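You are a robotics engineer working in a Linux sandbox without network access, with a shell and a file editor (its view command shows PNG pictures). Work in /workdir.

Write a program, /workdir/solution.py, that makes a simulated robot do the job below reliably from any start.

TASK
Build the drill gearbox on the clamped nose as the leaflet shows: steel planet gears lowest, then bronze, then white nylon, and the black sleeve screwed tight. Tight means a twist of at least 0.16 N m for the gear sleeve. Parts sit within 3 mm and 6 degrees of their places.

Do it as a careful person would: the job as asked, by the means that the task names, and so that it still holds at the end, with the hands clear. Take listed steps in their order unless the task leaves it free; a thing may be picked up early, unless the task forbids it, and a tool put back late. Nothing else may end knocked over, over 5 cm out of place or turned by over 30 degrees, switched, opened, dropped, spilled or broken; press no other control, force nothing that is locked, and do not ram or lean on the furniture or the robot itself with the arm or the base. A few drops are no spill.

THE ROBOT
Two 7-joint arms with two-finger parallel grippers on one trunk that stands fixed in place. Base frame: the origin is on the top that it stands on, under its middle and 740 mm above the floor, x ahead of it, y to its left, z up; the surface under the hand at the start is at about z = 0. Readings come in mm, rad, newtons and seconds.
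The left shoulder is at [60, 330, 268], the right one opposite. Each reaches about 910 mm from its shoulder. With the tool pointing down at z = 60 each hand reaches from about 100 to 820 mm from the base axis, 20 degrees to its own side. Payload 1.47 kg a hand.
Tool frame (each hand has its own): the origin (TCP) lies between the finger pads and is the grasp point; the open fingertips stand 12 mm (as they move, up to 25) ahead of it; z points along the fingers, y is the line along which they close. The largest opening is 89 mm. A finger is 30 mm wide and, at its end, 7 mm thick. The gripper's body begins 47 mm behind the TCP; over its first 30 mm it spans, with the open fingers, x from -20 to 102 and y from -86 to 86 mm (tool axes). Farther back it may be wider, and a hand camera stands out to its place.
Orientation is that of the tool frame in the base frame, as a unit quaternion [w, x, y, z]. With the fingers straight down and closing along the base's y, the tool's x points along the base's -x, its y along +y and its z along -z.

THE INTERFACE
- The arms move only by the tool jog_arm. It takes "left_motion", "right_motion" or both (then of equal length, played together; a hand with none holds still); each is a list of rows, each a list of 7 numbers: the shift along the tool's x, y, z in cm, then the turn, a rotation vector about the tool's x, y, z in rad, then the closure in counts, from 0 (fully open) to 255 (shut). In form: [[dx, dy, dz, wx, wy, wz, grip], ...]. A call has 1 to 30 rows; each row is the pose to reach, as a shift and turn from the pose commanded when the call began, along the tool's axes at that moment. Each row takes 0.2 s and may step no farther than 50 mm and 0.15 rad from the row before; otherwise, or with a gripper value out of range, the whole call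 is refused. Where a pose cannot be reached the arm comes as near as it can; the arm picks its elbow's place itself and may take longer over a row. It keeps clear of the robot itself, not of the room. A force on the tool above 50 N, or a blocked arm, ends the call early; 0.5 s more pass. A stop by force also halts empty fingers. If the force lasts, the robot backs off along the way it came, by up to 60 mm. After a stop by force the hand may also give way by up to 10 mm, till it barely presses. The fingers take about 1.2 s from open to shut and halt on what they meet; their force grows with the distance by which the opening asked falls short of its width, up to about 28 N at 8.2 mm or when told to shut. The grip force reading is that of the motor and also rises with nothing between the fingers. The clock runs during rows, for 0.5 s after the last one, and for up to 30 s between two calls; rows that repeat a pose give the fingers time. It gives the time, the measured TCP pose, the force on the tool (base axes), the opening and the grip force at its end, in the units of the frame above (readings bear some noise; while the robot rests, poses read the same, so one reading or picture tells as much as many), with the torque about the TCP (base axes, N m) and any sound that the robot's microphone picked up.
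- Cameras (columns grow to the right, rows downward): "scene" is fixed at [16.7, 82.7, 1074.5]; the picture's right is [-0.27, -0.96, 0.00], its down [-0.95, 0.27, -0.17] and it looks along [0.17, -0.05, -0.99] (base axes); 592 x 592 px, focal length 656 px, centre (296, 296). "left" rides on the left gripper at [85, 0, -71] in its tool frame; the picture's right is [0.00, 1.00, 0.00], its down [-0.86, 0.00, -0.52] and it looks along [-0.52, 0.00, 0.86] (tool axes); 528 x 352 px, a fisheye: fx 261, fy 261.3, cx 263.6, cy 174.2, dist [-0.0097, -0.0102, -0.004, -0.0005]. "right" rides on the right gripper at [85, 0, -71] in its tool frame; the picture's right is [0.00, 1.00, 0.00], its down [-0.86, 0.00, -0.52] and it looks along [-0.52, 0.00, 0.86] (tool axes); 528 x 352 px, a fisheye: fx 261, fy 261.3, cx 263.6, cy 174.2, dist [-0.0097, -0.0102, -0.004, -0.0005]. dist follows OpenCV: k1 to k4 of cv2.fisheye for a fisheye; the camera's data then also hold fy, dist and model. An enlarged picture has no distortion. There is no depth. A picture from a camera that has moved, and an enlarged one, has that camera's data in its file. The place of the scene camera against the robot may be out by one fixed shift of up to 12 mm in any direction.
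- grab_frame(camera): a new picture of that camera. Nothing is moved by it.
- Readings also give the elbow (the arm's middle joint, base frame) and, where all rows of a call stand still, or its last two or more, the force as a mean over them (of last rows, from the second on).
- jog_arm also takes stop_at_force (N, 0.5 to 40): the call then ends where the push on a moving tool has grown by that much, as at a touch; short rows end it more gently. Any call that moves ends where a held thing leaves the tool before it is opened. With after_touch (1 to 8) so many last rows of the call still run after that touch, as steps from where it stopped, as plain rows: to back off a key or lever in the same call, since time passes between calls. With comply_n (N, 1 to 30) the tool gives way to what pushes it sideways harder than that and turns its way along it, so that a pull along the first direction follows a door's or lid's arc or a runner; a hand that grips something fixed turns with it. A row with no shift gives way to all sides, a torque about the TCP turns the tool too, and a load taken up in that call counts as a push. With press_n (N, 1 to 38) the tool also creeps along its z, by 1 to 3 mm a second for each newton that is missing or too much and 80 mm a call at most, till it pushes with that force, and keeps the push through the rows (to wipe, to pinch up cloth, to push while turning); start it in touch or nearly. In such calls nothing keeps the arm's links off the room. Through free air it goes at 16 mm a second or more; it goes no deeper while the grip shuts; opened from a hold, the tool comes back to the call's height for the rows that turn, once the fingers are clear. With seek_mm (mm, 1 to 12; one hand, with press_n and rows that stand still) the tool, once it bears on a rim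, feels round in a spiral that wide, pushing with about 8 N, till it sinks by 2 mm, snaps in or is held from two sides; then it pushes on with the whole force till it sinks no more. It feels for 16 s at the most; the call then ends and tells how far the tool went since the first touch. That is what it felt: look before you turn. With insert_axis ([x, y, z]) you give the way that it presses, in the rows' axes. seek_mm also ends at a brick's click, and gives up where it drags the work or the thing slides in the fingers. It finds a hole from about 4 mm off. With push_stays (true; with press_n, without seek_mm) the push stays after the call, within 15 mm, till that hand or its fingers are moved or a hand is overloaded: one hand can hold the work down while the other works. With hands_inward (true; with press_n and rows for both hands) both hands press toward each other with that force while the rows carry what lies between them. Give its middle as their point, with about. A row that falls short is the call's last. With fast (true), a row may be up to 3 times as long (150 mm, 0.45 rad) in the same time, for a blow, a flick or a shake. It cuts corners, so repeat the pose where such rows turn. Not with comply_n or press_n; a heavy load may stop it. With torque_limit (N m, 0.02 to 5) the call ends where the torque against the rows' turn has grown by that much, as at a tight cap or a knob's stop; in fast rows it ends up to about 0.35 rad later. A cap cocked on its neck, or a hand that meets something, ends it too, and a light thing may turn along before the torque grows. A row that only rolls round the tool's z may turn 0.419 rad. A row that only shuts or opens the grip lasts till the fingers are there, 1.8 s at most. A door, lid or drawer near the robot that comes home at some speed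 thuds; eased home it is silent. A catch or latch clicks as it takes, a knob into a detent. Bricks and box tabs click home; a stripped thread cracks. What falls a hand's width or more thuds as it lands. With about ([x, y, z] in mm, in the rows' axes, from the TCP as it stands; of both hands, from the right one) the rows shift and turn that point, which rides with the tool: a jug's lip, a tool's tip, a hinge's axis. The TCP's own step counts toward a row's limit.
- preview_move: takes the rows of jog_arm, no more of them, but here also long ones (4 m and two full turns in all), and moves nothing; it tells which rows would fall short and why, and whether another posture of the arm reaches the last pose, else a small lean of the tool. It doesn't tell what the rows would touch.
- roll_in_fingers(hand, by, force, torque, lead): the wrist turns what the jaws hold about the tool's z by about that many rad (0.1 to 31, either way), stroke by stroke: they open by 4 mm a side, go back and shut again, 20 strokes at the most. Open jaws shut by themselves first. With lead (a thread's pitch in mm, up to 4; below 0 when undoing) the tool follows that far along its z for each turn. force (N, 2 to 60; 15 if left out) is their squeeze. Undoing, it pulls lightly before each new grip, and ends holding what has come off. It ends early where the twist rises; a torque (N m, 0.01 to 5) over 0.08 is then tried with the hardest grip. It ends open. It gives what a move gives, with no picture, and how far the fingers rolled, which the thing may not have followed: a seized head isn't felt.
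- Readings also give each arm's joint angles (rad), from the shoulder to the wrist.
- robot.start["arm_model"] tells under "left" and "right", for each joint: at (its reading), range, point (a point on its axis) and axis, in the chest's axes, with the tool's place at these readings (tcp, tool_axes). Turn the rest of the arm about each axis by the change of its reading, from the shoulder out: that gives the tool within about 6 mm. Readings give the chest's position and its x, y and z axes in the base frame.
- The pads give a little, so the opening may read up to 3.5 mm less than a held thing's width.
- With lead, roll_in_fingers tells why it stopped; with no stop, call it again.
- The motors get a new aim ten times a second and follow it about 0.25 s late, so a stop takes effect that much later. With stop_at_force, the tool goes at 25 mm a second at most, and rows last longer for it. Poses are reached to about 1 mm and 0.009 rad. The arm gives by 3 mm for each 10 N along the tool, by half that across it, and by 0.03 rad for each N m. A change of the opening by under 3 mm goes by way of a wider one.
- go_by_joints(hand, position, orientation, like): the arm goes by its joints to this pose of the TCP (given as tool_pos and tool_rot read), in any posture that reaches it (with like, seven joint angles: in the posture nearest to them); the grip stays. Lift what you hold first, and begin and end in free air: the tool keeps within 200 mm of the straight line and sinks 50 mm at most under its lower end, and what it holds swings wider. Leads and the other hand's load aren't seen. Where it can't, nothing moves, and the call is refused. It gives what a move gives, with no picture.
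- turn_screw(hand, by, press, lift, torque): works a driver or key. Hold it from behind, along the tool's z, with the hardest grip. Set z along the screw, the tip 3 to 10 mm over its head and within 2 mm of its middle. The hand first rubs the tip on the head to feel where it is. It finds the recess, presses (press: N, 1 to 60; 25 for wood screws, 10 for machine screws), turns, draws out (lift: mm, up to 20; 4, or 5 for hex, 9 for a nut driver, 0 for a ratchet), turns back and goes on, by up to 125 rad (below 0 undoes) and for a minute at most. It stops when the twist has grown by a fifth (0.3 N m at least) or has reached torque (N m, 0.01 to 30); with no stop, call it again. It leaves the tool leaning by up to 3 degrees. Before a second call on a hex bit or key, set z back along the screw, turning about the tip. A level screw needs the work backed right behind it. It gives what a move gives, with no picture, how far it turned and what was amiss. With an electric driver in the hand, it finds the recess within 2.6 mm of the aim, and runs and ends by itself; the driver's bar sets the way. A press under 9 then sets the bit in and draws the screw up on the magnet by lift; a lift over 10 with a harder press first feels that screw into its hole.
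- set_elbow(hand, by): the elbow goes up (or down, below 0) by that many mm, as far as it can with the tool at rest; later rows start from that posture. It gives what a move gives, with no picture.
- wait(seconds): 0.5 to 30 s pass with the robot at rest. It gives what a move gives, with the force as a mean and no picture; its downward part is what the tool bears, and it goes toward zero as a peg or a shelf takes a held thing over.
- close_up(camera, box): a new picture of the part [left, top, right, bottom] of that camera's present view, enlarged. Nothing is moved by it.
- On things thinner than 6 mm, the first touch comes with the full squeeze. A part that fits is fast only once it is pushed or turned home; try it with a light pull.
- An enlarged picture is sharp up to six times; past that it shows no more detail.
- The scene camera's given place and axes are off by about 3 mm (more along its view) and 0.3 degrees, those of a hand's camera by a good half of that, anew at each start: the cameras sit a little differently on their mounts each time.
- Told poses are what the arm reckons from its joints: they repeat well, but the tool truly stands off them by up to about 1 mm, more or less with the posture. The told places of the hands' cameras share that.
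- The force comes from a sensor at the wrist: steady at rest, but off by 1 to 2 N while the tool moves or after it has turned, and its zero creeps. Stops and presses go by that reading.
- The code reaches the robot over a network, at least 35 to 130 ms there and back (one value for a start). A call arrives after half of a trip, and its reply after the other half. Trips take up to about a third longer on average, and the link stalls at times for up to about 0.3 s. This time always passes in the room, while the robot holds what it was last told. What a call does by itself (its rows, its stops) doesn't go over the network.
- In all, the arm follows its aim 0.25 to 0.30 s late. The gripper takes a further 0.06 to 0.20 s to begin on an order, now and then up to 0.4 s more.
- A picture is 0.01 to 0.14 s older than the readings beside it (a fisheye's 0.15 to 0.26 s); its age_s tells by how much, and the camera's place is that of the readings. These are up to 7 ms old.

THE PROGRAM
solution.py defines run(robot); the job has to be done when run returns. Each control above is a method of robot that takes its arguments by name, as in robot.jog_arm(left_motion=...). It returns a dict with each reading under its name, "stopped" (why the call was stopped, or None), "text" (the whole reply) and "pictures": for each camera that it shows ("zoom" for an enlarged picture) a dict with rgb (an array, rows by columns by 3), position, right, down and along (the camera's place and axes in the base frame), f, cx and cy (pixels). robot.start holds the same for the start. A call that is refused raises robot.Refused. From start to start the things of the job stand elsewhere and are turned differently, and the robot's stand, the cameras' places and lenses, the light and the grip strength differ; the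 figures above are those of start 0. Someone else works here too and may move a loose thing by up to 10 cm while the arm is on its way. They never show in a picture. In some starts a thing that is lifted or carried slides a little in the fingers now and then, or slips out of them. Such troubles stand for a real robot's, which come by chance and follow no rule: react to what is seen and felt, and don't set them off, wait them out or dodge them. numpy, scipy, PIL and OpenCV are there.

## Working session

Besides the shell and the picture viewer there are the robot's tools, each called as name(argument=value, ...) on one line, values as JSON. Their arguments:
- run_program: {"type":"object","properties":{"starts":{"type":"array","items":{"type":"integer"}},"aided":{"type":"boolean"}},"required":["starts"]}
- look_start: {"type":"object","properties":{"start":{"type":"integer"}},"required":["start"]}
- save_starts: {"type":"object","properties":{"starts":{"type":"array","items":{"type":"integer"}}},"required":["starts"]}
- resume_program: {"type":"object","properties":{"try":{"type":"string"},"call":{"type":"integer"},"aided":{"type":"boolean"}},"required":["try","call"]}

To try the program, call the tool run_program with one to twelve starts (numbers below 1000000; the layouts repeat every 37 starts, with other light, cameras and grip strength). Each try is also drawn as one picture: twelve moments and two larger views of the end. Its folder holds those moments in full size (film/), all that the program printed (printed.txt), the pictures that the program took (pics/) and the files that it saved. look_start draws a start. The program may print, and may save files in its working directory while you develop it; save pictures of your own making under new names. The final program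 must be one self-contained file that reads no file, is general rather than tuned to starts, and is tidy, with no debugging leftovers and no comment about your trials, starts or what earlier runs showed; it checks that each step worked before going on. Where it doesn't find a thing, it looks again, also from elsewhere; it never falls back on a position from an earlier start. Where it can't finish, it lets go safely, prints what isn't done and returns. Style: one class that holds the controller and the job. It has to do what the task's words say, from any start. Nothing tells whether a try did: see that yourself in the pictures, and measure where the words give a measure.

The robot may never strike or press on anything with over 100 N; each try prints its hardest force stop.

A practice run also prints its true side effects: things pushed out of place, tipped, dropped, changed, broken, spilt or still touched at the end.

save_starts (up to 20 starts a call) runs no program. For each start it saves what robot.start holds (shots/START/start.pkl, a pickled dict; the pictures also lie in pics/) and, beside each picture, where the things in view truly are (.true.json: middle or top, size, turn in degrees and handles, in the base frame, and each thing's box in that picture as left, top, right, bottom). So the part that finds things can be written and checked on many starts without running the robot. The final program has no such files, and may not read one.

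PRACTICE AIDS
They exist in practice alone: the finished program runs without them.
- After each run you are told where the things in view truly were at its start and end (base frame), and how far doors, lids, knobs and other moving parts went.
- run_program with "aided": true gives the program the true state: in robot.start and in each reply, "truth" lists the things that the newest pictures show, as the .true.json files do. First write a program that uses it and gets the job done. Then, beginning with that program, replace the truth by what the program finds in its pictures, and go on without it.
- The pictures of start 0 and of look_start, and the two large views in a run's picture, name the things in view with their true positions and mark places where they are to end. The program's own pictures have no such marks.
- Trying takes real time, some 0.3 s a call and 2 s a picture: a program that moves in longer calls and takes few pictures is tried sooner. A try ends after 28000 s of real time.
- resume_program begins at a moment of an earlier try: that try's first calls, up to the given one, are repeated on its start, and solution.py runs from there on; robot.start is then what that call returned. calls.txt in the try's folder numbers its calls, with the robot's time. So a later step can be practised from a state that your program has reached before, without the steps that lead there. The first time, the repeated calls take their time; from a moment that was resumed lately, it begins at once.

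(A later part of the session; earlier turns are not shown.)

```bash
cd /workdir && wc -l src/* && cat build.sh && cat dev/full.py && cat dev/trace.py
```

```text
  117 src/1_geometry.py
  170 src/2_shapes.py
  118 src/3_arm.py
  272 src/4_vision.py
   25 src/5_constants.py
  318 src/6_controller.py
  344 src/7_planner.py
  255 src/8_survey.py
  208 src/9_job.py
 1827 total
#!/bin/bash
cd /workdir; cat src/[0-9]*.py > core.py; cat core.py ${1:+dev/trace.py} $1 > solution.py; python3 -c "import ast;ast.parse(open('solution.py').read())"; wc -l solution.py

# ================= development tracing (not part of the final program)
import time as _time, pickle as _pickle
np.set_printoptions(precision=2, suppress=True, linewidth=200)
_log = None
def LOG(*a):
    global _log
    if _log is None: _log = open('log.txt', 'w'); print('WALL', _time.strftime('%T'), file=_log)
    print(*a, file=_log); _log.flush()
def P6(T):
    if T is None: return 'None'
    return '[%.1f %.1f %.1f|tilt %.1f yaw %.0f]' % (*T[:3, 3], np.degrees(tilt_of(T)), np.degrees(np.arctan2(T[1, 0], T[0, 0])))
_call = GearboxBuilder.call
_T0 = _time.time(); _N = [0]; _spent = {}
def _traced(self, control, **k):
    t = _time.time(); r = _call(self, control, **k); _N[0] += 1; dt = _time.time() - t
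    _spent[control] = _spent.get(control, 0) + dt
    if 'truth' in r: self.truth = r['truth']
    if control in ('close_up', 'grab_frame'): return r
    h = k.get('hand') or ('left' if 'left_motion' in k else 'right')
    extra = [l for l in r['text'].split('\n') if not l.startswith(('left_', 'right_', 'clock', 'chest', 'head pan')) and 'joints allow' not in l]
    extra = [l.replace('the force on the tool changed by as much as was asked', 'TOUCH').replace("; the commanded pose now lies on the row's line, as far along as the tool got", '').replace('; the commanded pose is now the measured one', '').replace('every row is in reach', 'ok').replace('(right hand)', '').replace('(left hand)', '') for l in extra]
    rr = self.readings
    LOG('  #%d %s %s n%d %.1fs' % (_N[0], control[:4], h[0], len(k.get(h + '_motion', [])), dt), P6(self.tool(h) @ spin(X, np.pi)), 'F', rr[h + '_wrist_force'], 'Tz', rr[h + '_wrist_torque'][2], 'w', rr[h + '_gripper_width'], rr[h + '_finger_force'], 'q3 %.2f q6 %.2f' % (rr[h + '_joint angles'][2], rr[h + '_joint angles'][5]), extra or '')
    return r
GearboxBuilder.call = _traced
_picture = GearboxBuilder.picture
def _saved(self, hand, point, radius):
    v = _picture(self, hand, point, radius); v.n = _N[0]
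    _pickle.dump(dict(eye=v.eye, axes=v.axes, f=v.f, centre=v.centre, tool=v.tool, width=self.opening(hand), hand=hand, links=v.links, point=point, truth=getattr(self, 'truth', None)), open('v%03d.pkl' % _N[0], 'wb'))
    return v
GearboxBuilder.picture = _saved
KIND = {'output spindle': 'spindle', 'planet carrier': 'carrier', 'ring gear': 'ring', 'thrust washer': 'washer', 'drill motor': 'motor', 'gear sleeve': 'sleeve'}


def dump(b, name):
    _pickle.dump({k: v for k, v in b.__dict__.items() if k not in ('robot', 'readings', 'arms', 'truth')} | {'readings': {k: v for k, v in b.readings.items() if k.startswith(('left_', 'right_', 'clock'))}}, open(name + '.pkl', 'wb')); LOG('DUMP', name, _N[0])
_persist = GearboxBuilder.persist
def _persisting(self, action, *a):
    dump(self, 's%02d' % (16 - len(self.steps))); t = _time.time(); LOG('STEP', a, [np.average(np.array(g.shades)[:, :2], 0, np.array(g.shades)[:, 2]).round(2).tolist() if g.shades else None for g in self.loose('gear')] if len(self.steps) == 15 else '')
    try: return _persist(self, action, *a)
    finally: LOG('took %.0f total %.0f clock %.0f' % (_time.time() - t, _time.time() - _T0, self.readings['clock']), {k: round(v) for k, v in _spent.items()})
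GearboxBuilder.persist = _persisting
_examine = GearboxBuilder.examine
def _examining(self, *a, **k):
    _examine(self, *a, **k)
    LOG('MISSING', self.missing(), 'total %.0f' % (_time.time() - _T0), 'mount', *self.mount.values(), 'offset', self.offset['left'])
GearboxBuilder.examine = _examining
_plan = GearboxBuilder.plan
def _planning(self, thing, targets, *a):
    t = _time.time(); g = _plan(self, thing, targets, *a)
    LOG('plan', thing.kind, P6(thing.pose), '%.1fs' % (_time.time() - t), g and (g.hand, 'cost %.2f' % g.cost, P6(g.tool @ spin(X, np.pi)), g.opening))
    return g
GearboxBuilder.plan = _planning
def restore(b, path):
    d = _pickle.load(open(path, 'rb')); d.pop('readings', 0); b.__dict__.update(d)
    for t in b.things + [t for t in b.load.values() if t]: t.shape = SHAPES.get(t.kind, t.shape)
def resumed(robot, path):
    first = _pickle.load(open('/workdir/shots/%d/start.pkl' % (int(path.split('start')[1].split('/')[0]) % 37), 'rb'))
    now = robot.wait(seconds=0.5)
    robot.start = {**first, **{k: v for k, v in now.items() if k.startswith(('left_', 'right_', 'clock'))}}
    b = GearboxBuilder(robot); restore(b, '/workdir/runs/' + path + '.pkl'); b.survey = lambda: None
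    for h in HANDS:
        if not hasattr(b.doubt.get(h), 'shape') or not alike(b.commanded[h], b.tool(h), 2, .02): b.start_anew(h)
    return b
```

```bash
cd /workdir && cat src/5_constants.py src/6_controller.py
```

```text
SHORT = "out of reach"
TOUCH = "lies on the row's line"
SCATTER = np.diag([0.5] * 3 + [0.004] * 3) ** 2
LET_GO = 6
LIFT = 10
MOST_LEAN = 1.1
STEEP = 0.6
SEEN = 0.4
MISSES = [(0, 0), (0, 0), (0, 0.9), (0, -0.9), (0.7, 0), (-0.7, 0), (0, 1.8), (0, -1.8)]
SEAT_LEVELS = {"spindle": 22.6, "ring": 62, "washer": 41.2, "motor": 33, "sleeve": 54, "gear": 0, "carrier": 0}
HOVER = {"spindle": 12, "gear": 13, "carrier": 25, "ring": 12, "washer": 25, "motor": 25, "sleeve": 12}


RESTS = {"gear": [(0, 1), (np.pi / 2, 15)], "carrier": [(0, 1), (0.56, 16), (0.3, 8), (np.pi, 1)],
         "spindle": [(0, 1), (1.26, 36), (np.pi, 1)], "motor": [(0, 1), (1.67, 36), (1.35, 36), (1, 36), (np.pi, 1)],
         "ring": [(0, 1), (np.pi, 1), (np.pi / 2, 36)], "sleeve": [(0, 1), (np.pi, 1), (np.pi / 2, 36)]}
COUNTS = {"motor": 1, "sleeve": 1, "ring": 1, "washer": 1, "spindle": 1, "carrier": 2, "gear": 9}
STEPS = [("spindle", None), *[("gear", "steel")] * 3, ("carrier", None), *[("gear", "bronze")] * 3, ("carrier", None),
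         *[("gear", "nylon")] * 3, ("ring", None), ("washer", None), ("motor", None), ("sleeve", None)]
ABOVE_ALL = 240
ABOVE_PARTS = 80
TIPS_UPRIGHT = {"gear": (0, 0.3, 0.55), "carrier": (0, 0.56, 1, 1.3)}
TIGHT = 0.3
THREAD = 5

# ---------------------------------------------------------------- the controller and the job

class GearboxBuilder:
    def __init__(self, robot):
        self.robot = robot
        self.readings = robot.start
        self.arms = {hand: arm_model(robot.start, hand) for hand in HANDS}
        self.order = {hand: closure(robot.start[f"{hand}_gripper_width"]) for hand in HANDS}
        self.mount = {hand: np.zeros(3) for hand in HANDS}
        self.offset = {hand: np.zeros(3) for hand in HANDS}
        self.load = {hand: None for hand in HANDS}
        self.parked = {hand: self.links(hand) for hand in HANDS}
        self.commanded, self.doubt = {}, {}
        for hand in HANDS:
            self.start_anew(hand)
        self.working = set(HANDS)
        self.things = []
        self.floor = ABOVE_ALL
        self.sides = [-np.inf, np.inf]
        self.nose = self.clamp = self.mat = None
        self.bearing = 0
        self.traces = []
        self.steps = list(STEPS)

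    # ------------------------------------------------------------ readings

    def call(self, control, **arguments):
        try:
            reply = getattr(self.robot, control)(**arguments)
        except self.robot.Refused as refusal:
            raise Setback(f"a call was refused ({refusal})") from refusal
        if "left_tool_pos" in reply:
            self.readings = reply
        return reply

    def tool(self, hand):
        w, x, y, z = self.readings[f"{hand}_tool_rot"]
        return frame(self.readings[f"{hand}_tool_pos"] - self.offset[hand], Rotation.from_quat([x, y, z, w]).as_rotvec())

    def joints(self, hand):
        return solve(self.arms[hand], self.tool(hand), self.readings[f"{hand}_joint angles"])[0][0]

    def links(self, hand):
        return limbs(self.arms[hand], np.array([self.readings[f"{hand}_joint angles"]]))[0]

    def opening(self, hand):
        return self.readings[f"{hand}_gripper_width"]

    # ------------------------------------------------------------ clearance

    def room(self, hand, points, skip=()):
        """How far points are from the bench's things and from the robot's fixed parts and other arm."""
        flat = points.reshape(-1, 3)
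        gap = np.minimum(FAR_SIDE - flat[:, 0], 60)
        bodies = [(thing.shape, thing.pose, 0) for thing in self.things if not among(thing, skip)]
        bodies += [(ARM_FOOT, frame(arm.points[0] * [1, 1, 0]), BODY_MARGIN + 6 * (side == hand)) for side, arm in self.arms.items()]
        bodies += [(TRUNK, frame(), 4)]
        for shape, pose, margin in bodies:
            near = length(flat - apply(pose, shape.middle)) < shape.size + margin + 25
            if near.any():
                gap[near] = np.minimum(gap[near], distance(shape, pose, flat[near]) - margin)
        high = flat[:, 2] > 70
        if high.any():
            gap[high] = np.minimum(gap[high], self.room_aloft(hand, flat[high]))
        return gap.reshape(points.shape[:-1])

    def room_aloft(self, hand, points):
        """How far points are from the other arm, parked, and from the camera pole."""
        balls = self.parked[other_than(hand)]
        return np.minimum(cdist(points, balls).min(1) - 103, cdist(points, POLE).min(1) - 22) - BODY_MARGIN

    def arm_room(self, hand, joints):
        """For rows of joint angles: how far the arm's links keep off the other arm, the pole and the bench's things."""
        balls = limbs(self.arms[hand], joints)
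        gap = self.room_aloft(hand, balls.reshape(-1, 3)).reshape(balls.shape[:2]) - 42
        low = balls[..., 2] < 340
        for thing in self.things:
            near = low & (length(balls - apply(thing.pose, thing.shape.middle)) < thing.shape.size + 90)
            if near.any():
                gap[near] = np.minimum(gap[near], distance(thing.shape, thing.pose, balls[near]) - 58)
        return gap.min(1)

    def clearance(self, hand, poses, points, skip=()):
        """For each tool pose: how near these points of the tool frame come to anything but the bench.

        What stands to the sides of the job's things isn't known, so the hand stays high there.
        """
        poses = np.reshape(poses, (-1, 4, 4))
        points = points @ poses[:, :3, :3].transpose(0, 2, 1) + poses[:, None, :3, 3]
        within = np.minimum(points[..., 1] - self.sides[0], self.sides[1] - points[..., 1])
        return np.minimum(self.room(hand, points, skip), np.maximum(within, points[..., 2] - 200)).min(1)

    # ------------------------------------------------------------ motion

    def rows(self, hand, poses):
        steps = inverse(self.commanded[hand]) @ np.array(poses)
        return np.column_stack([steps[:, :3, 3] / 10, turn_of(steps), np.full(len(steps), self.order[hand])]).tolist()

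    def start_anew(self, hand):
        """Takes the measured pose for the commanded one, as the robot does after a stop."""
        self.commanded[hand], self.doubt[hand] = self.tool(hand), SCATTER

    def track(self, hand, pose, settled):
        """Notes a new commanded pose. Rows are relative, so a small error of the last one is carried
        along and grows with the way; a Kalman filter takes it out again where the tool is at rest."""
        lever = np.eye(6)
        lever[:3, 3:] = np.cross((pose - self.commanded[hand])[:3, 3], np.eye(3))
        doubt = lever @ self.doubt[hand] @ lever.T + SCATTER / 50
        gain = doubt @ np.linalg.inv(doubt + SCATTER) * settled
        error = gain @ [*(self.tool(hand) - pose)[:3, 3], *turn_of(self.tool(hand) @ inverse(pose))]
        self.commanded[hand], self.doubt[hand] = moved(pose, error[:3], error[3:]), doubt - gain @ doubt

    def follow(self, hand, poses, rest=0, **guards):
        """Takes the tool through poses, and holds the last for some rows. Tells why it stopped, if it did."""
        poses = list(poses) + list(poses[-1:]) * rest
        while poses:
            batch, poses = poses[:30], poses[30:]
            reply = self.call("jog_arm", **{f"{hand}_motion": self.rows(hand, batch)}, **guards)
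            short, touched = SHORT in reply["text"], TOUCH in reply["text"]
            if touched:
                line = unit((batch[-1] - self.commanded[hand])[:3, 3])
                self.track(hand, moved(batch[-1], line * ((self.tool(hand) - batch[-1])[:3, 3] @ line)), False)
            elif reply["stopped"] or short:
                self.start_anew(hand)
            else:
                self.track(hand, batch[-1], rest > 1 and not poses)
            if reply["stopped"] or short and not alike(self.tool(hand), batch[-1], 8, 0.04):
                return reply["stopped"] or SHORT
        return None

    def move(self, hand, goal, step=30, rest=2, **guards):
        return self.follow(hand, between(self.commanded[hand], goal, step), rest, **guards)

    def grip(self, hand, width):
        self.order[hand] = closure(width)
        self.call("jog_arm", **{f"{hand}_motion": [[0, 0, 0, 0, 0, 0, self.order[hand]]]})

    def way_to(self, hand, goal, width=0, jams=()):
        """Tool poses that lead through free air to a goal and round the places of jams, or None.
        But for its ends, the way stays above the floor."""
        arm, load = self.arms[hand], self.load[hand]
        points = gripper(round(max(width, self.opening(hand)))).coarse
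        if load:
            points = np.vstack([points, apply(load.in_hand, load.shape.skin)])
        ends, postures = np.array([self.tool(hand), goal]), np.array([self.joints(hand), solve(arm, goal)[0][0]])
        gaps, lows = self.clearance(hand, ends, points) - 1, lowest(ends, points) - 2
        arm_gap = min(self.arm_room(hand, postures).min() - 3, 0)

        def free(joints, margin):
            poses = forward(arm, joints)[0]
            apart = poses[:, None, :3, 3] - ends[:, :3, 3]
            gap = np.minimum((gaps + 0.07 * length(apart)).min(1), margin)
            low = np.minimum((lows + np.maximum(length(apart[..., :2]) - 30, 0)).min(1), self.floor)
            clear = (self.clearance(hand, poses, points) > gap) & (lowest(poses, points) > low) & (self.arm_room(hand, joints) > arm_gap)
            for jam in jams:
                clear &= length(poses[:, :3, 3] - jam) > min(70, 0.8 * length(ends[:, :3, 3] - jam).min())
            return clear

        corners = postures if free(glide(postures, 0.4), WAY_MARGIN).all() else None
        for margin in (WAY_MARGIN, 5, 1.5):
            if corners is None:
                corners = shortest_way(np.vstack([postures, stations(arm, ends, postures)]), partial(free, margin=margin))
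        if corners is None:
            return None
        poses = forward(arm, glide(corners, 0.15))[0]
        pace = np.clip(self.clearance(hand, poses[1:], points) / WAY_MARGIN, 0.3, 1)
        steps = np.maximum(length(np.diff(poses[:, :3, 3], axis=0)) / 36, length(turn_of(poses[1:] @ inverse(poses[:-1]))) / 0.115)
        rows = np.unique(np.floor(np.append(0, np.cumsum(steps / pace))), return_index=True)[1][1:]
        return [*poses[rows], goal]

    def jam_on(self, hand, way):
        """Where on a way the arm would fall short, or None."""
        way = way[::-(len(way) // 30 + 1)][::-1]
        rows = np.array(self.rows(hand, way))
        for before, turn in zip(rows[:, 3:6], rows[1:, 3:6]):
            turn -= 2 * np.pi * unit(turn) * (length(turn - before) > np.pi)
        text = self.call("preview_move", **{f"{hand}_motion": rows.tolist()})["text"]
        for row, shift, turn in re.findall(r"row (\d+): [^;]*; short by ([\d.]+) mm and ([\d.]+) rad", text):
            if float(shift) > 2.5 or float(turn) > 0.03:
                return way[int(row) - 1][:3, 3]
        return None

    def raise_elbow(self, hand):
        """Takes an elbow that has drifted out and down back up to where the plans have it."""
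        arm = self.arms[hand]
        sag = forward(arm, solve(arm, self.tool(hand))[0])[1][0, 3, 2] - self.readings[f"{hand}_elbow"][2]
        if sag > 20:
            self.call("set_elbow", hand=hand, by=min(sag, 200))

    def take(self, hand, way):
        """Follows a way; piece by piece where the hand leans so far that the arm could sink with its elbow."""
        piece = 6 if tilt_of(np.array(way)).min() < np.pi - STEEP else len(way)
        for first in range(0, len(way), piece):
            if piece < len(way) or tilt_of(way[-1]) < np.pi - STEEP:
                self.raise_elbow(hand)
            stopped = self.follow(hand, way[first:first + piece], 3 * (first + piece >= len(way)))
            if stopped:
                return stopped
        return None if alike(self.commanded[hand], way[-1], 1.5, 0.015) else self.move(hand, way[-1])

    def go(self, hand, goal, width=None):
        """Goes through free air to a pose, setting the opening on the way. Where the arm falls short, it backs off."""
        jams = []
        for _ in range(5):
            way = self.way_to(hand, goal, width or 0, jams)
            if way is None:
                break
            if width is not None:
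                self.order[hand] = closure(width)
            jam = self.jam_on(hand, way)
            if jam is None:
                stopped = self.take(hand, way)
                if not stopped and alike(self.tool(hand), goal, 3, 0.03):
                    return
                if stopped not in (None, SHORT):
                    raise Setback(f"the hand was stopped on its way ({stopped})")
                jam = self.tool(hand)[:3, 3]
                self.move(hand, way[max(length(np.array(way)[:, :3, 3] - jam).argmin() - 2, 0)])
            elif length(jam - goal[:3, 3]) < 5:
                break
            jams.append(jam)
        raise Setback("there is no free way for the hand")

    def park(self, hand):
        if hand in self.working:
            self.go(hand, parking(self.arms[hand]))
            self.parked[hand] = self.links(hand)
            self.working.discard(hand)

    def travel(self, hand, goal, width=None):
        """Parks the other arm, then goes to a pose."""
        self.park(other_than(hand))
        self.working.add(hand)
        self.go(hand, goal, width)

    def effort(self, hand, joints):
        """What it costs to reach rows of joint angles: the way there, and being near a joint's end."""
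        way = np.abs(joints - self.readings[f"{hand}_joint angles"])[:, [0, 6]] @ [0.1, 0.06]
        cramped = np.maximum(joints[:, 3] - 2.95, 0) + np.maximum(0.9 - joints[:, 3], 0) + np.maximum(np.abs(joints[:, 6]) - 2.3, 0)
        return way + cramped + 0.1 * (hand not in self.working)

    # ------------------------------------------------------------ pictures

    def picture(self, hand, point, radius):
        """An enlarged picture of the ball with this radius round a point."""
        lens = self.robot.start["pictures"][hand]
        right, down, along = apply(inverse(self.tool(hand) @ CAMERA), point)
        off_axis = np.arctan2(np.hypot(right, down), along)
        middle = [lens["cx"], lens["cy"]] + lens["f"] * off_axis * unit(np.array([right, down]))
        half = np.clip(lens["f"] * np.arctan2(radius, length([right, down, along])), 44, 170)
        middle = np.clip(middle, half, np.array(lens["rgb"].shape[1::-1]) - half)
        reply = self.call("close_up", camera=hand, box=[*(middle - half).tolist(), *(middle + half).tolist()])
        tool = self.tool(hand)
        view = make_view(reply["pictures"]["zoom"], tool, tool[:3, :3] @ self.mount[hand] - self.offset[hand], self.opening(hand))
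        view.links = np.vstack([self.links(hand)[:-12], self.links(other_than(hand))])
        return view

    def shows(self, view, points, things=(), margin=7):
        """Which points a view shows, with neither the robot nor these things before them."""
        seen = in_picture(view, project(view, points), 8)
        bodies = [(view.hand, view.tool, 3), (TRUNK, frame(), 7), *((thing.shape, thing.pose, margin) for thing in things)]
        for shape, pose, grown in bodies + [(ARM_FOOT, frame(arm.points[0] * [1, 1, 0]), 5) for arm in self.arms.values()]:
            seen[seen] = ~hidden(shape, pose, points[seen], view.eye, -grown)
        for balls, radius in ((view.links, 65), (POLE, 26)):
            rays = unit(points[seen] - view.eye)
            along = np.maximum(rays @ (balls - view.eye).T, 0)
            seen[seen] = (length(balls - view.eye) ** 2 - along ** 2).min(1) > radius ** 2
        return seen

    def blockers(self, point, skip=()):
        """The shapes and poses of the things that may hide what is at a point."""
        return [(thing.shape, thing.pose) for thing in self.things if not among(thing, skip)
                and length(apply(thing.pose, thing.shape.middle) - point) < thing.shape.size + 90]

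    def look(self, point, radius, away, slant, hands=HANDS, bearing=None):
        """Takes a picture of a point from so far away, slanting by about so much from the vertical."""
        turn, slants = (grid.ravel() for grid in np.meshgrid(compass(24), np.arange(0, 1.1, 0.15)))
        tools = frame(point) @ spin(Z, turn) @ spin(Y, slants) @ frame(Z * away) @ spin(Y, -0.27) @ spin(X, np.pi) @ frame(-CAMERA[:3, 3])
        choices, tries = [], 3
        for hand in hands:
            joints, reached = solve(self.arms[hand], tools)
            across = -point[1] * np.sign(self.arms[hand].points[0, 1])
            costs = 2 * np.abs(slants - slant) + self.effort(hand, joints) + max(across - 60, 0) / 150
            if bearing is not None:
                costs += np.abs(wrap(turn - bearing))
            choices += [(costs[k], hand, k, joints[k]) for k in np.flatnonzero(reached)]
        for _, hand, k, joints in sorted(choices, key=lambda choice: choice[0]):
            sight = point + unit(apply(tools[k], CAMERA[:3, 3]) - point) * np.arange(45, away, 10)[:, None]
            if (self.clearance(hand, tools[k], gripper(89).coarse)[0] > 20 and self.arm_room(hand, joints[None])[0] > 0
                    and lowest(tools[k], gripper(89).corners) > self.floor and self.room(hand, sight).min() > 0):
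                try:
                    self.travel(hand, tools[k], 89)
                    return self.picture(hand, point, radius)
                except Setback:
                    tries -= 1
                    if not tries:
                        break
        return None

    def calibrate(self, hand):
        """Finds how the camera sits on its mount from looks all round the nose. Returns how far off this arm has the nose."""
        rows, seen = [], []
        outward = np.angle((self.nose.pose[:3, 3] - self.arms[hand].points[0]) @ [1, 1j, 0])
        for bearing in (-1.9, 0, 1.9):
            view = self.look(apply(self.nose.pose, Z * 55), 36, 165, 0.45, [hand], outward + bearing)
            if view:
                pose, support = locate(view, self.nose.shape, [self.nose.pose], spread(9, 1), [4, 4, 4, 0.003, 0.003, 0.01])
                if support > 0.5:
                    rows.append(np.hstack([np.eye(3)[:, :2], -view.tool[:3, :3]]))
                    seen.append(pose[:3, 3] - self.nose.pose[:3, 3])
        if not rows:
            raise Setback("the nose isn't where it was seen")
        rows, seen = np.vstack(rows), np.concatenate(seen)
        found = np.linalg.solve(rows.T @ rows + np.diag([0, 0, 0.02, 0.02, 0.02]), rows.T @ seen)
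        self.mount[hand] += found[2:]
        return np.array([*found[:2], 0])
```

```bash
cd /workdir && cat src/7_planner.py
```

```text
    # ------------------------------------------------------------ planning

    def placement(self, hand, shape, in_hand, targets):
        """The best way to set a part, held so, onto one of some targets; None if there is none.

        The tool's pose in it is that with the part right home; it is let go by release above that.
        """
        upright = inverse(in_hand)
        hinge = unit(upright[:3, 1] * [1, 1, 0])
        opened = gripper(round(shape.width + LET_GO))
        choices = []
        for target, tilt in ((target, tilt) for target in targets for tilt in target.tilts):
            tools = spin(Z, compass(24)) @ spin(hinge, tilt) @ upright
            parts = tools[0] @ in_hand
            tools[:, :3, 3] += target.place - Z * lowest(parts, shape.skin)
            if tilt_of(tools[0]) < np.pi - MOST_LEAN:
                continue
            joints, reached = solve(self.arms[hand], tools)
            costs = 0.8 * (np.pi - tilt_of(tools[0])) + 0.3 * abs(tilt) + self.effort(hand, joints) + target.cost
            costs += 0.25 * (tools[:, :2, 0] @ unit(target.place - self.nose.pose[:3, 3] * [1, 1, 0] - Z * target.place[2])[:2] + 1) * target.on_pin
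            choices += [(costs[k], tools[k], joints[k], target) for k in np.flatnonzero(reached)]
        best = None
        for cost, tool, joints, target in sorted(choices, key=lambda choice: choice[0]):
            if best and cost >= best.cost:
                break
            releases = np.array(target.releases, float)
            raised = frame(np.outer(releases, Z)) @ tool
            gaps = np.minimum(self.clearance(hand, raised, opened.skin, target.skip), lowest(raised, opened.corners))
            totals = cost + target.haste * (releases - releases[0]) + 0.15 * np.maximum(2.5 - gaps, 0) + 100 * (gaps < 0.6)
            k = totals.argmin()
            above = frame(np.outer([0.5, 1], Z) * target.hover) @ tool
            if (totals[k] < (best.cost if best else 100) and self.clearance(hand, above, opened.coarse).min() > 2
                    and solve(self.arms[hand], above, joints)[1].all() and self.arm_room(hand, joints[None])[0] > 0):
                best = SimpleNamespace(cost=totals[k], tool=tool, release=releases[k], target=target)
        return best

    def plan(self, thing, targets):
        """The best grasp of a thing with which it can be set onto one of the targets, or None.

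        Either face of a gear on its edge may become its top.
        """
        poses, grasps = [thing.pose], []
        if looks(thing.shape, thing.pose)[0] is GEAR_ON_EDGE:
            poses.append(thing.pose @ frame(2 * thing.shape.middle, X * np.pi))
        for thing.pose in poses:
            grasps.append(self.best_grasp(thing, targets))
        which = np.argmin([grasp.cost if grasp else np.inf for grasp in grasps])
        thing.pose = poses[which]
        return grasps[which]

    def best_grasp(self, thing, targets):
        """The grasp of a thing that costs least together with setting it onto one of the targets, or None."""
        shape, axis = thing.shape, thing.pose[:3, 2]
        level = unit(np.cross(Z, axis) if abs(axis[2]) < 0.997 else np.cross(axis, X))
        base = thing.pose.copy()
        base[:3, :2] = np.column_stack([np.cross(level, axis), level])
        lean, side = (grid.ravel() for grid in np.meshgrid(wrap(compass(24)), [0, -6, 6, -8.5, 8.5, -11.5, 11.5]))
        pad = np.outer(side, X) + Z * (fingertip(shape.width) - shape.bite)
        holds = frame(Z * shape.hold) @ spin(Y, lean) @ spin(X, np.pi) @ frame(-pad)
        tools = (base @ spin(Z, compass(24))[:, None] @ holds).reshape(-1, 4, 4)
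        hold = np.arange(len(tools)) % len(holds)
        closed = gripper(round(shape.width))
        slant, skew, floor = np.pi - tilt_of(tools), np.abs(tools[:, 2, 1]), lowest(tools, closed.corners)
        costs = 0.6 * slant + 2 * skew + (0.004 * side ** 2 / shape.width * 14)[hold] + 0.15 * np.maximum(2.5 - floor, 0)
        order = np.flatnonzero((slant < MOST_LEAN) & (skew < 0.55) & (floor > 0.9))
        placements, choices = {}, []
        for hand in HANDS if len(order) else ():
            joints, reached = solve(self.arms[hand], tools[order])
            totals = costs[order] + self.effort(hand, joints) + 0.8 * np.maximum(np.abs(lean[hold[order]]) - targets[0].slack, 0)
            choices += [(totals[k], hand, order[k], joints[k]) for k in np.flatnonzero(reached)]
        best = None
        for bound, hand, k, joints in sorted(choices, key=lambda choice: choice[0]):
            if best and bound >= best.cost - 0.25:
                break
            key = hand, hold[k]
            if placements.get(key, True) is None or any(self.tried(thing, tools[k], hand)):
                continue
            grasp = self.try_grasp(hand, thing, tools[k], joints)
            if grasp is None:
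                continue
            if key not in placements:
                placements[key] = self.placement(hand, shape, inverse(holds[hold[k]]), targets)
            if placements[key]:
                grasp.cost += costs[k] + self.effort(hand, joints[None])[0] + placements[key].cost
                best = grasp if best is None or grasp.cost < best.cost else best
        return best

    def tried(self, thing, tool, hand):
        """For each grasp of a thing that failed: whether this one is much the same."""
        return [hand == used and length(turn_of(inverse(failed) @ tool)) < 0.2 for used, failed in thing.failures]

    def try_grasp(self, hand, thing, tool, joints):
        """A grasp at this tool pose with the best opening and its cost, or None if something is in the way."""
        shape = thing.shape
        if self.clearance(hand, tool, gripper(round(shape.width + 5)).coarse, [thing])[0] < 0.8:
            return None
        back = 30 + fingertip(shape.width) - apply(inverse(tool) @ thing.pose, shape.skin)[:, 2].min()
        way = tool @ frame(np.outer([0, 0.15, 0.3, 0.5, 0.75, 1], -Z * back))
        closed = gripper(round(shape.width))
        squeezed = self.clearance(hand, tool, closed.skin, [thing])[0]
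        carried = apply(inverse(tool) @ thing.pose, shape.skin)
        best = None
        for gap, cost in ((4.5, 0), (2.5, 0.35)):
            opened = gripper(round(shape.width + 2 * gap))
            room = min(self.clearance(hand, way[:2], opened.skin, [thing]).min(), squeezed + 1.5,
                       self.clearance(hand, way[2:], opened.coarse, [thing]).min())
            cost += 0.12 * max(6 - room, 0) + 0.4 * max(2 - room, 0)
            if room > 0.8 and (best is None or cost < best.cost):
                best = SimpleNamespace(cost=cost, hand=hand, tool=tool, standoff=way[-1], opening=shape.width + 2 * gap)
        if best is None or distance(gripper(round(best.opening)), np.eye(4), carried).min() < 0.5:
            return None
        lifted = frame(Z * LIFT) @ way[:4]
        eye = apply(way[-1], CAMERA[:3, 3])
        unseen = np.any([hidden(*other, apply(thing.pose, shape.skin[::5]), eye, 0) for other in self.blockers(tool[:3, 3], [thing])] or [[0]], 0)
        best.cost += 2 * max(unseen.mean() - 0.25, 0)
        fits = (self.clearance(hand, lifted, carried, [thing]).min() > -1 and unseen.mean() < 0.7
                and self.clearance(hand, lifted, closed.coarse, [thing]).min() > 0.5
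                and solve(self.arms[hand], way[-1], joints)[1][0] and self.arm_room(hand, joints[None])[0] > 0)
        return best if fits else None

    # ------------------------------------------------------------ picking

    def holds(self, hand, shape):
        return -4 < self.opening(hand) - shape.width < 2.5

    def refit(self, hand, thing, reach):
        """Looks closely at a loose thing and corrects its pose. Tells whether it is there."""
        shape = thing.shape
        middle = apply(thing.pose, shape.middle)
        view = self.picture(hand, middle, shape.size + reach)
        blockers = self.blockers(middle, [thing])
        pose, support = locate(view, shape, [thing.pose], spread(reach, 1), [4, 4, 3, 0.08, 0.08, 0.3], blockers)
        resting = self.rest(view, shape, pose)
        level = abs(pose[2, 2]) > 0.998
        flat = spin(X, np.pi * (pose[2, 2] < 0))
        resting = moved(resting, [0, 0, 0], leaning(pose, flat) * level, apply(resting, shape.middle))
        doubt = [4, 4, 0.1, 0.004, 0.004, 0.3] if level else [4, 4, 0.4, 0.05, 0.05, 0.3]
        resting, borne = refine([view], looks(shape, pose)[0], resting, doubt, (0.8, 0.5, 0.3), blockers)
        if apply(pose - resting, shape.middle)[2] < 3 or borne > support - 0.1:
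            pose, support = resting, borne
        LOG('refit', thing.kind, P6(thing.pose), '->', P6(pose), '%.2f' % support)
        if support < SEEN:
            return False
        thing.pose = pose
        if thing.kind == "gear":
            self.note_shade(view, thing, pose)
        return True

    def inspect(self, grasp, thing):
        """Corrects the poses of a thing and of the loose ones that a grasp comes near. Tells whether it is there."""
        if not self.refit(grasp.hand, thing, 9):
            return False
        fingers = apply(grasp.tool, gripper(round(grasp.opening)).coarse)
        for other in self.loose():
            if other is not thing and distance(other.shape, other.pose, fingers).min() < 5:
                self.refit(grasp.hand, other, 4)
        return True

    def look_ahead(self, grasp, thing):
        """Looks round a thing from above all parts, since things may have been moved. Tells whether any was."""
        hand = gripper(round(grasp.opening))
        rise = frame(np.outer(np.linspace(0, max(self.floor + 3 - lowest(grasp.standoff, hand.corners), 0), 5), Z)) @ grasp.standoff
        free = np.cumprod(self.clearance(grasp.hand, rise[1:], hand.coarse) > 6).sum()
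        self.travel(grasp.hand, rise[free], grasp.opening)
        before = list(self.things)
        view = self.picture(grasp.hand, apply(thing.pose, thing.shape.middle), 100)
        self.strike_off([view])
        self.recognise([view], COUNTS, 0.8)
        return [*map(id, before)] != [*map(id, self.things)]

    def approach(self, thing, targets):
        """Takes a hand to a thing and looks at it. Returns a grasp from there that serves a target, or None."""
        grasp = self.plan(thing, targets)
        for visit in range(5):
            if grasp is None:
                return None
            looked = None
            try:
                if visit or not self.look_ahead(grasp, thing):
                    self.travel(grasp.hand, grasp.standoff, grasp.opening)
                    looked = grasp
            except Setback:
                thing.failures.append((grasp.hand, grasp.tool))
                raise
            if not among(thing, self.things) or looked and not self.inspect(looked, thing):
                self.forget(thing)
                raise Setback(f"the {thing.kind} isn't where it was")
            grasp = self.plan(thing, targets)
            if grasp and looked and grasp.hand == looked.hand and (visit > 2 or alike(looked.standoff, grasp.standoff, 25, 0.3)):
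                return grasp
        raise Setback(f"the {thing.kind} looks different each time")

    def pick(self, thing, grasp):
        """Grips a thing and lifts it clear."""
        hand, shape = grasp.hand, thing.shape
        self.order[hand] = closure(grasp.opening)
        if not alike(self.tool(hand), grasp.standoff, 6, 0.06):
            self.go(hand, grasp.standoff)
        above = grasp.tool @ frame(-Z * (length((grasp.standoff - grasp.tool)[:3, 3]) - 24))
        self.move(hand, above, rest=1)
        self.move(hand, grasp.tool @ frame(Z * shape.dip), step=5, rest=1, stop_at_force=6)
        if apply(inverse(grasp.tool), self.tool(hand)[:3, 3])[2] > -1.5:
            self.grip(hand, -1)
        if self.order[hand] < 255 or not self.holds(hand, shape):
            thing.failures.append((hand, grasp.tool))
            self.grip(hand, grasp.opening)
            self.move(hand, grasp.standoff)
            raise Setback(f"the fingers didn't close on the {thing.kind}")
        thing.in_hand = inverse(self.tool(hand)) @ thing.pose
        thing.in_hand[1, 3] -= apply(thing.in_hand, Z * shape.hold)[1]
        self.forget(thing)
        self.load[hand] = thing
        lifted = moved(self.tool(hand), Z * LIFT)
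        away = moved(grasp.standoff, Z * LIFT)
        self.follow(hand, between(self.tool(hand), lifted, 6) + between(lifted, away, 15))
        self.check_load(hand)

    def forget(self, thing):
        self.traces += [thing.pose[:3, 3]] * among(thing, self.things)
        self.things = [other for other in self.things if other is not thing]

    def check_load(self, hand):
        if not self.holds(hand, self.load[hand].shape):
            raise Setback(f"the {self.load[hand].kind} slipped out")

    def measure_load(self, hand, view):
        """Corrects where the held thing sits in the fingers from a view. Returns by how far it was out."""
        thing = self.load[hand]
        shape, axes = thing.shape, view.tool[:3, :3]
        expected = view.tool @ thing.in_hand
        pivot = apply(expected, Z * shape.hold)
        near = spread(3, 0.6, axes[:, 0], axes[:, 1])
        pose, support = locate(view, shape, [expected], near, [2, 2, 0.3, 0.03, 0.06, 0.3], basis=axes)
        if support < 0.65:
            wide = np.array([across * axes[:, 1] + down * axes[:, 2] for across in (-1, 0, 1) for down in np.arange(-14, 14.1, 0.7)])
            guesses = [moved(expected, [0, 0, 0], axes[:, 1] * swing, pivot) for swing in (0, -0.1, 0.1, -0.2, 0.2, -0.35, 0.35, -0.5, 0.5)]
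            slid, better = locate(view, shape, guesses, wide, [3, 1, 5, 0.05, 0.3, 0.3], basis=axes)
            if better > support:
                pose, support = slid, better
        if support < SEEN:
            raise Setback(f"the {thing.kind} can't be made out in the fingers")
        thing.in_hand = inverse(view.tool) @ pose
        LOG('held', thing.kind, P6(thing.in_hand), '%.2f' % support)
        return pose

    # ------------------------------------------------------------ setting down

    def aim(self, hand, target):
        """Measures the held part and its seat in one picture. Returns the tool's pose with the part home."""
        thing = self.load[hand]
        shape = thing.shape
        held = self.tool(hand) @ thing.in_hand
        points = np.vstack([apply(held, shape.skin), target.landmarks])
        middle = (points.min(0) + points.max(0)) / 2
        view = self.picture(hand, middle, length(points - middle).max() * 0.9 + 4)
        held = self.measure_load(hand, view)
        self.sight(view, target.base, [(shape, held)])
        return moved(view.tool, apply(target.base.pose, target.local) - held[:3, 3], leaning(held, frame()), held[:3, 3])

    def sight(self, view, base, blockers):
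        """Corrects the pose of a seated part from a view. Tells whether it was made out."""
        gears = [thing for thing in self.things if thing.base is base and thing.kind == "gear"]
        shape, guesses = base.shape, [base.pose]
        if shape.folds == 3:
            top = plate_top(shape)
            pins = [PINS[length(apply(base.pose, PINS + Z * top) - gear.pose[:3, 3]).argmin()] for gear in gears]
            shape = make_shape([*shape.solids, *(tube(7.5, top, top + 9, hole=2.7, at=pin, edges="T") for pin in pins)])
            guesses = base.pose @ spin(Z, np.arange(-0.3, 0.31, 0.03))
        blockers = blockers + self.blockers(base.pose[:3, 3], [base, self.clamp, *gears])
        pose, support = locate(view, shape, guesses, spread(3, 0.6), [1.5, 1.5, 0.1, 0.003, 0.003, 0.3], blockers)
        LOG('sight', base.kind, P6(pose), '%.2f' % support)
        if support > SEEN:
            self.carry_along(base, moved(pose, Z * (base.pose - pose)[2, 3], leaning(pose, frame())))
        return support > SEEN

    def carry_along(self, base, pose):
        """Takes a seated part to a new pose, and the gears on its pins with it."""
        for thing in self.things:
            if thing.base is base and thing.kind == "gear":
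                thing.pose = pose @ inverse(base.pose) @ thing.pose
        base.pose = pose

    def insert(self, hand, targets):
        """Takes the held part to a seat and into it. Returns that target, also if the part slips out right over it."""
        thing = self.load[hand]
        way = self.placement(hand, thing.shape, thing.in_hand, targets)
        if way is None:
            raise Setback(f"the {thing.kind} can't be seated as it is held")
        try:
            self.travel(hand, moved(way.tool, Z * way.target.hover))
            self.lower(hand, way)
        except Setback:
            if self.holds(hand, thing.shape) or length((self.tool(hand) - way.tool)[:2, 3]) > 15:
                raise
        return way.target

    def lower(self, hand, way):
        """Lowers the held part onto its seat till it is in far enough."""
        thing, target = self.load[hand], way.target
        shape = thing.shape
        for across, along in MISSES:
            self.check_load(hand)
            home = self.aim(hand, target)
            home = moved(home, across * home[:3, 1] + along * unit(np.cross(home[:3, 1], Z)))
            poised = moved(home, Z * (shape.entry + shape.dip + 2.5))
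            self.move(hand, poised, step=10, rest=1)
            self.move(hand, moved(home, Z * way.release), step=1.5 if shape.entry < 12 else 3, rest=1, stop_at_force=12)
            self.check_load(hand)
            height = (self.tool(hand) - home)[2, 3]
            LOG('insert', thing.kind, 'release', way.release, 'height %.2f' % height, P6(thing.in_hand))
            if height < max(shape.enough, way.release + 1):
                return
            self.move(hand, moved(home, Z * target.hover), step=10, rest=3)
        raise Setback(f"the {thing.kind} doesn't go in")

    def let_go(self, hand):
        """Opens the fingers, at first so little that they guide the thing as it settles, and takes them up and away."""
        thing, self.load[hand] = self.load[hand], None
        thing.pose = self.tool(hand) @ thing.in_hand
        self.things.append(thing)
        for slack in (1.8, LET_GO):
            self.grip(hand, thing.shape.width + slack)
        self.move(hand, moved(self.tool(hand), Z * (25 + apply(thing.pose, thing.shape.skin)[:, 2].max()
                                                    - apply(thing.pose, Z * thing.shape.hold)[2])), step=12, rest=3)
        return thing

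    def seats(self, kind, base):
        """The free seats for a kind of part on a seated one."""
        shape = SHAPES[kind]
        places = [Z * SEAT_LEVELS[kind]]
        if kind == "gear":
            top = plate_top(base.shape)
            taken = [thing.pose[:3, 3] for thing in self.things if thing.base is base]
            places = [pin + Z * top for pin in PINS if all(length(apply(base.pose, pin + Z * top) - at) > 10 for at in taken)]
        elif kind == "carrier":
            places = [Z * plate_top(base.shape)]
        rim = apply(base.pose, base.shape.skin[base.shape.skin[:, 2] > base.shape.skin[:, 2].max() - 13])
        lowest_release = {"gear": 2.5, "carrier": 1, "spindle": 2, "washer": 2, "sleeve": 2}.get(kind, -2)
        skip = [thing for thing in self.things if thing.kind == {"sleeve": "motor", "washer": "ring"}.get(kind)]
        return [SimpleNamespace(base=base, local=place, place=apply(base.pose, place), tilts=[0], cost=0, slack=0, skip=skip,
                                on_pin=kind == "gear", landmarks=rim, hover=shape.entry + HOVER[kind],
                                releases=np.linspace(lowest_release, max(shape.enough - 0.5, lowest_release), 8), haste=0.5 / shape.enough)
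                for place in places]
```

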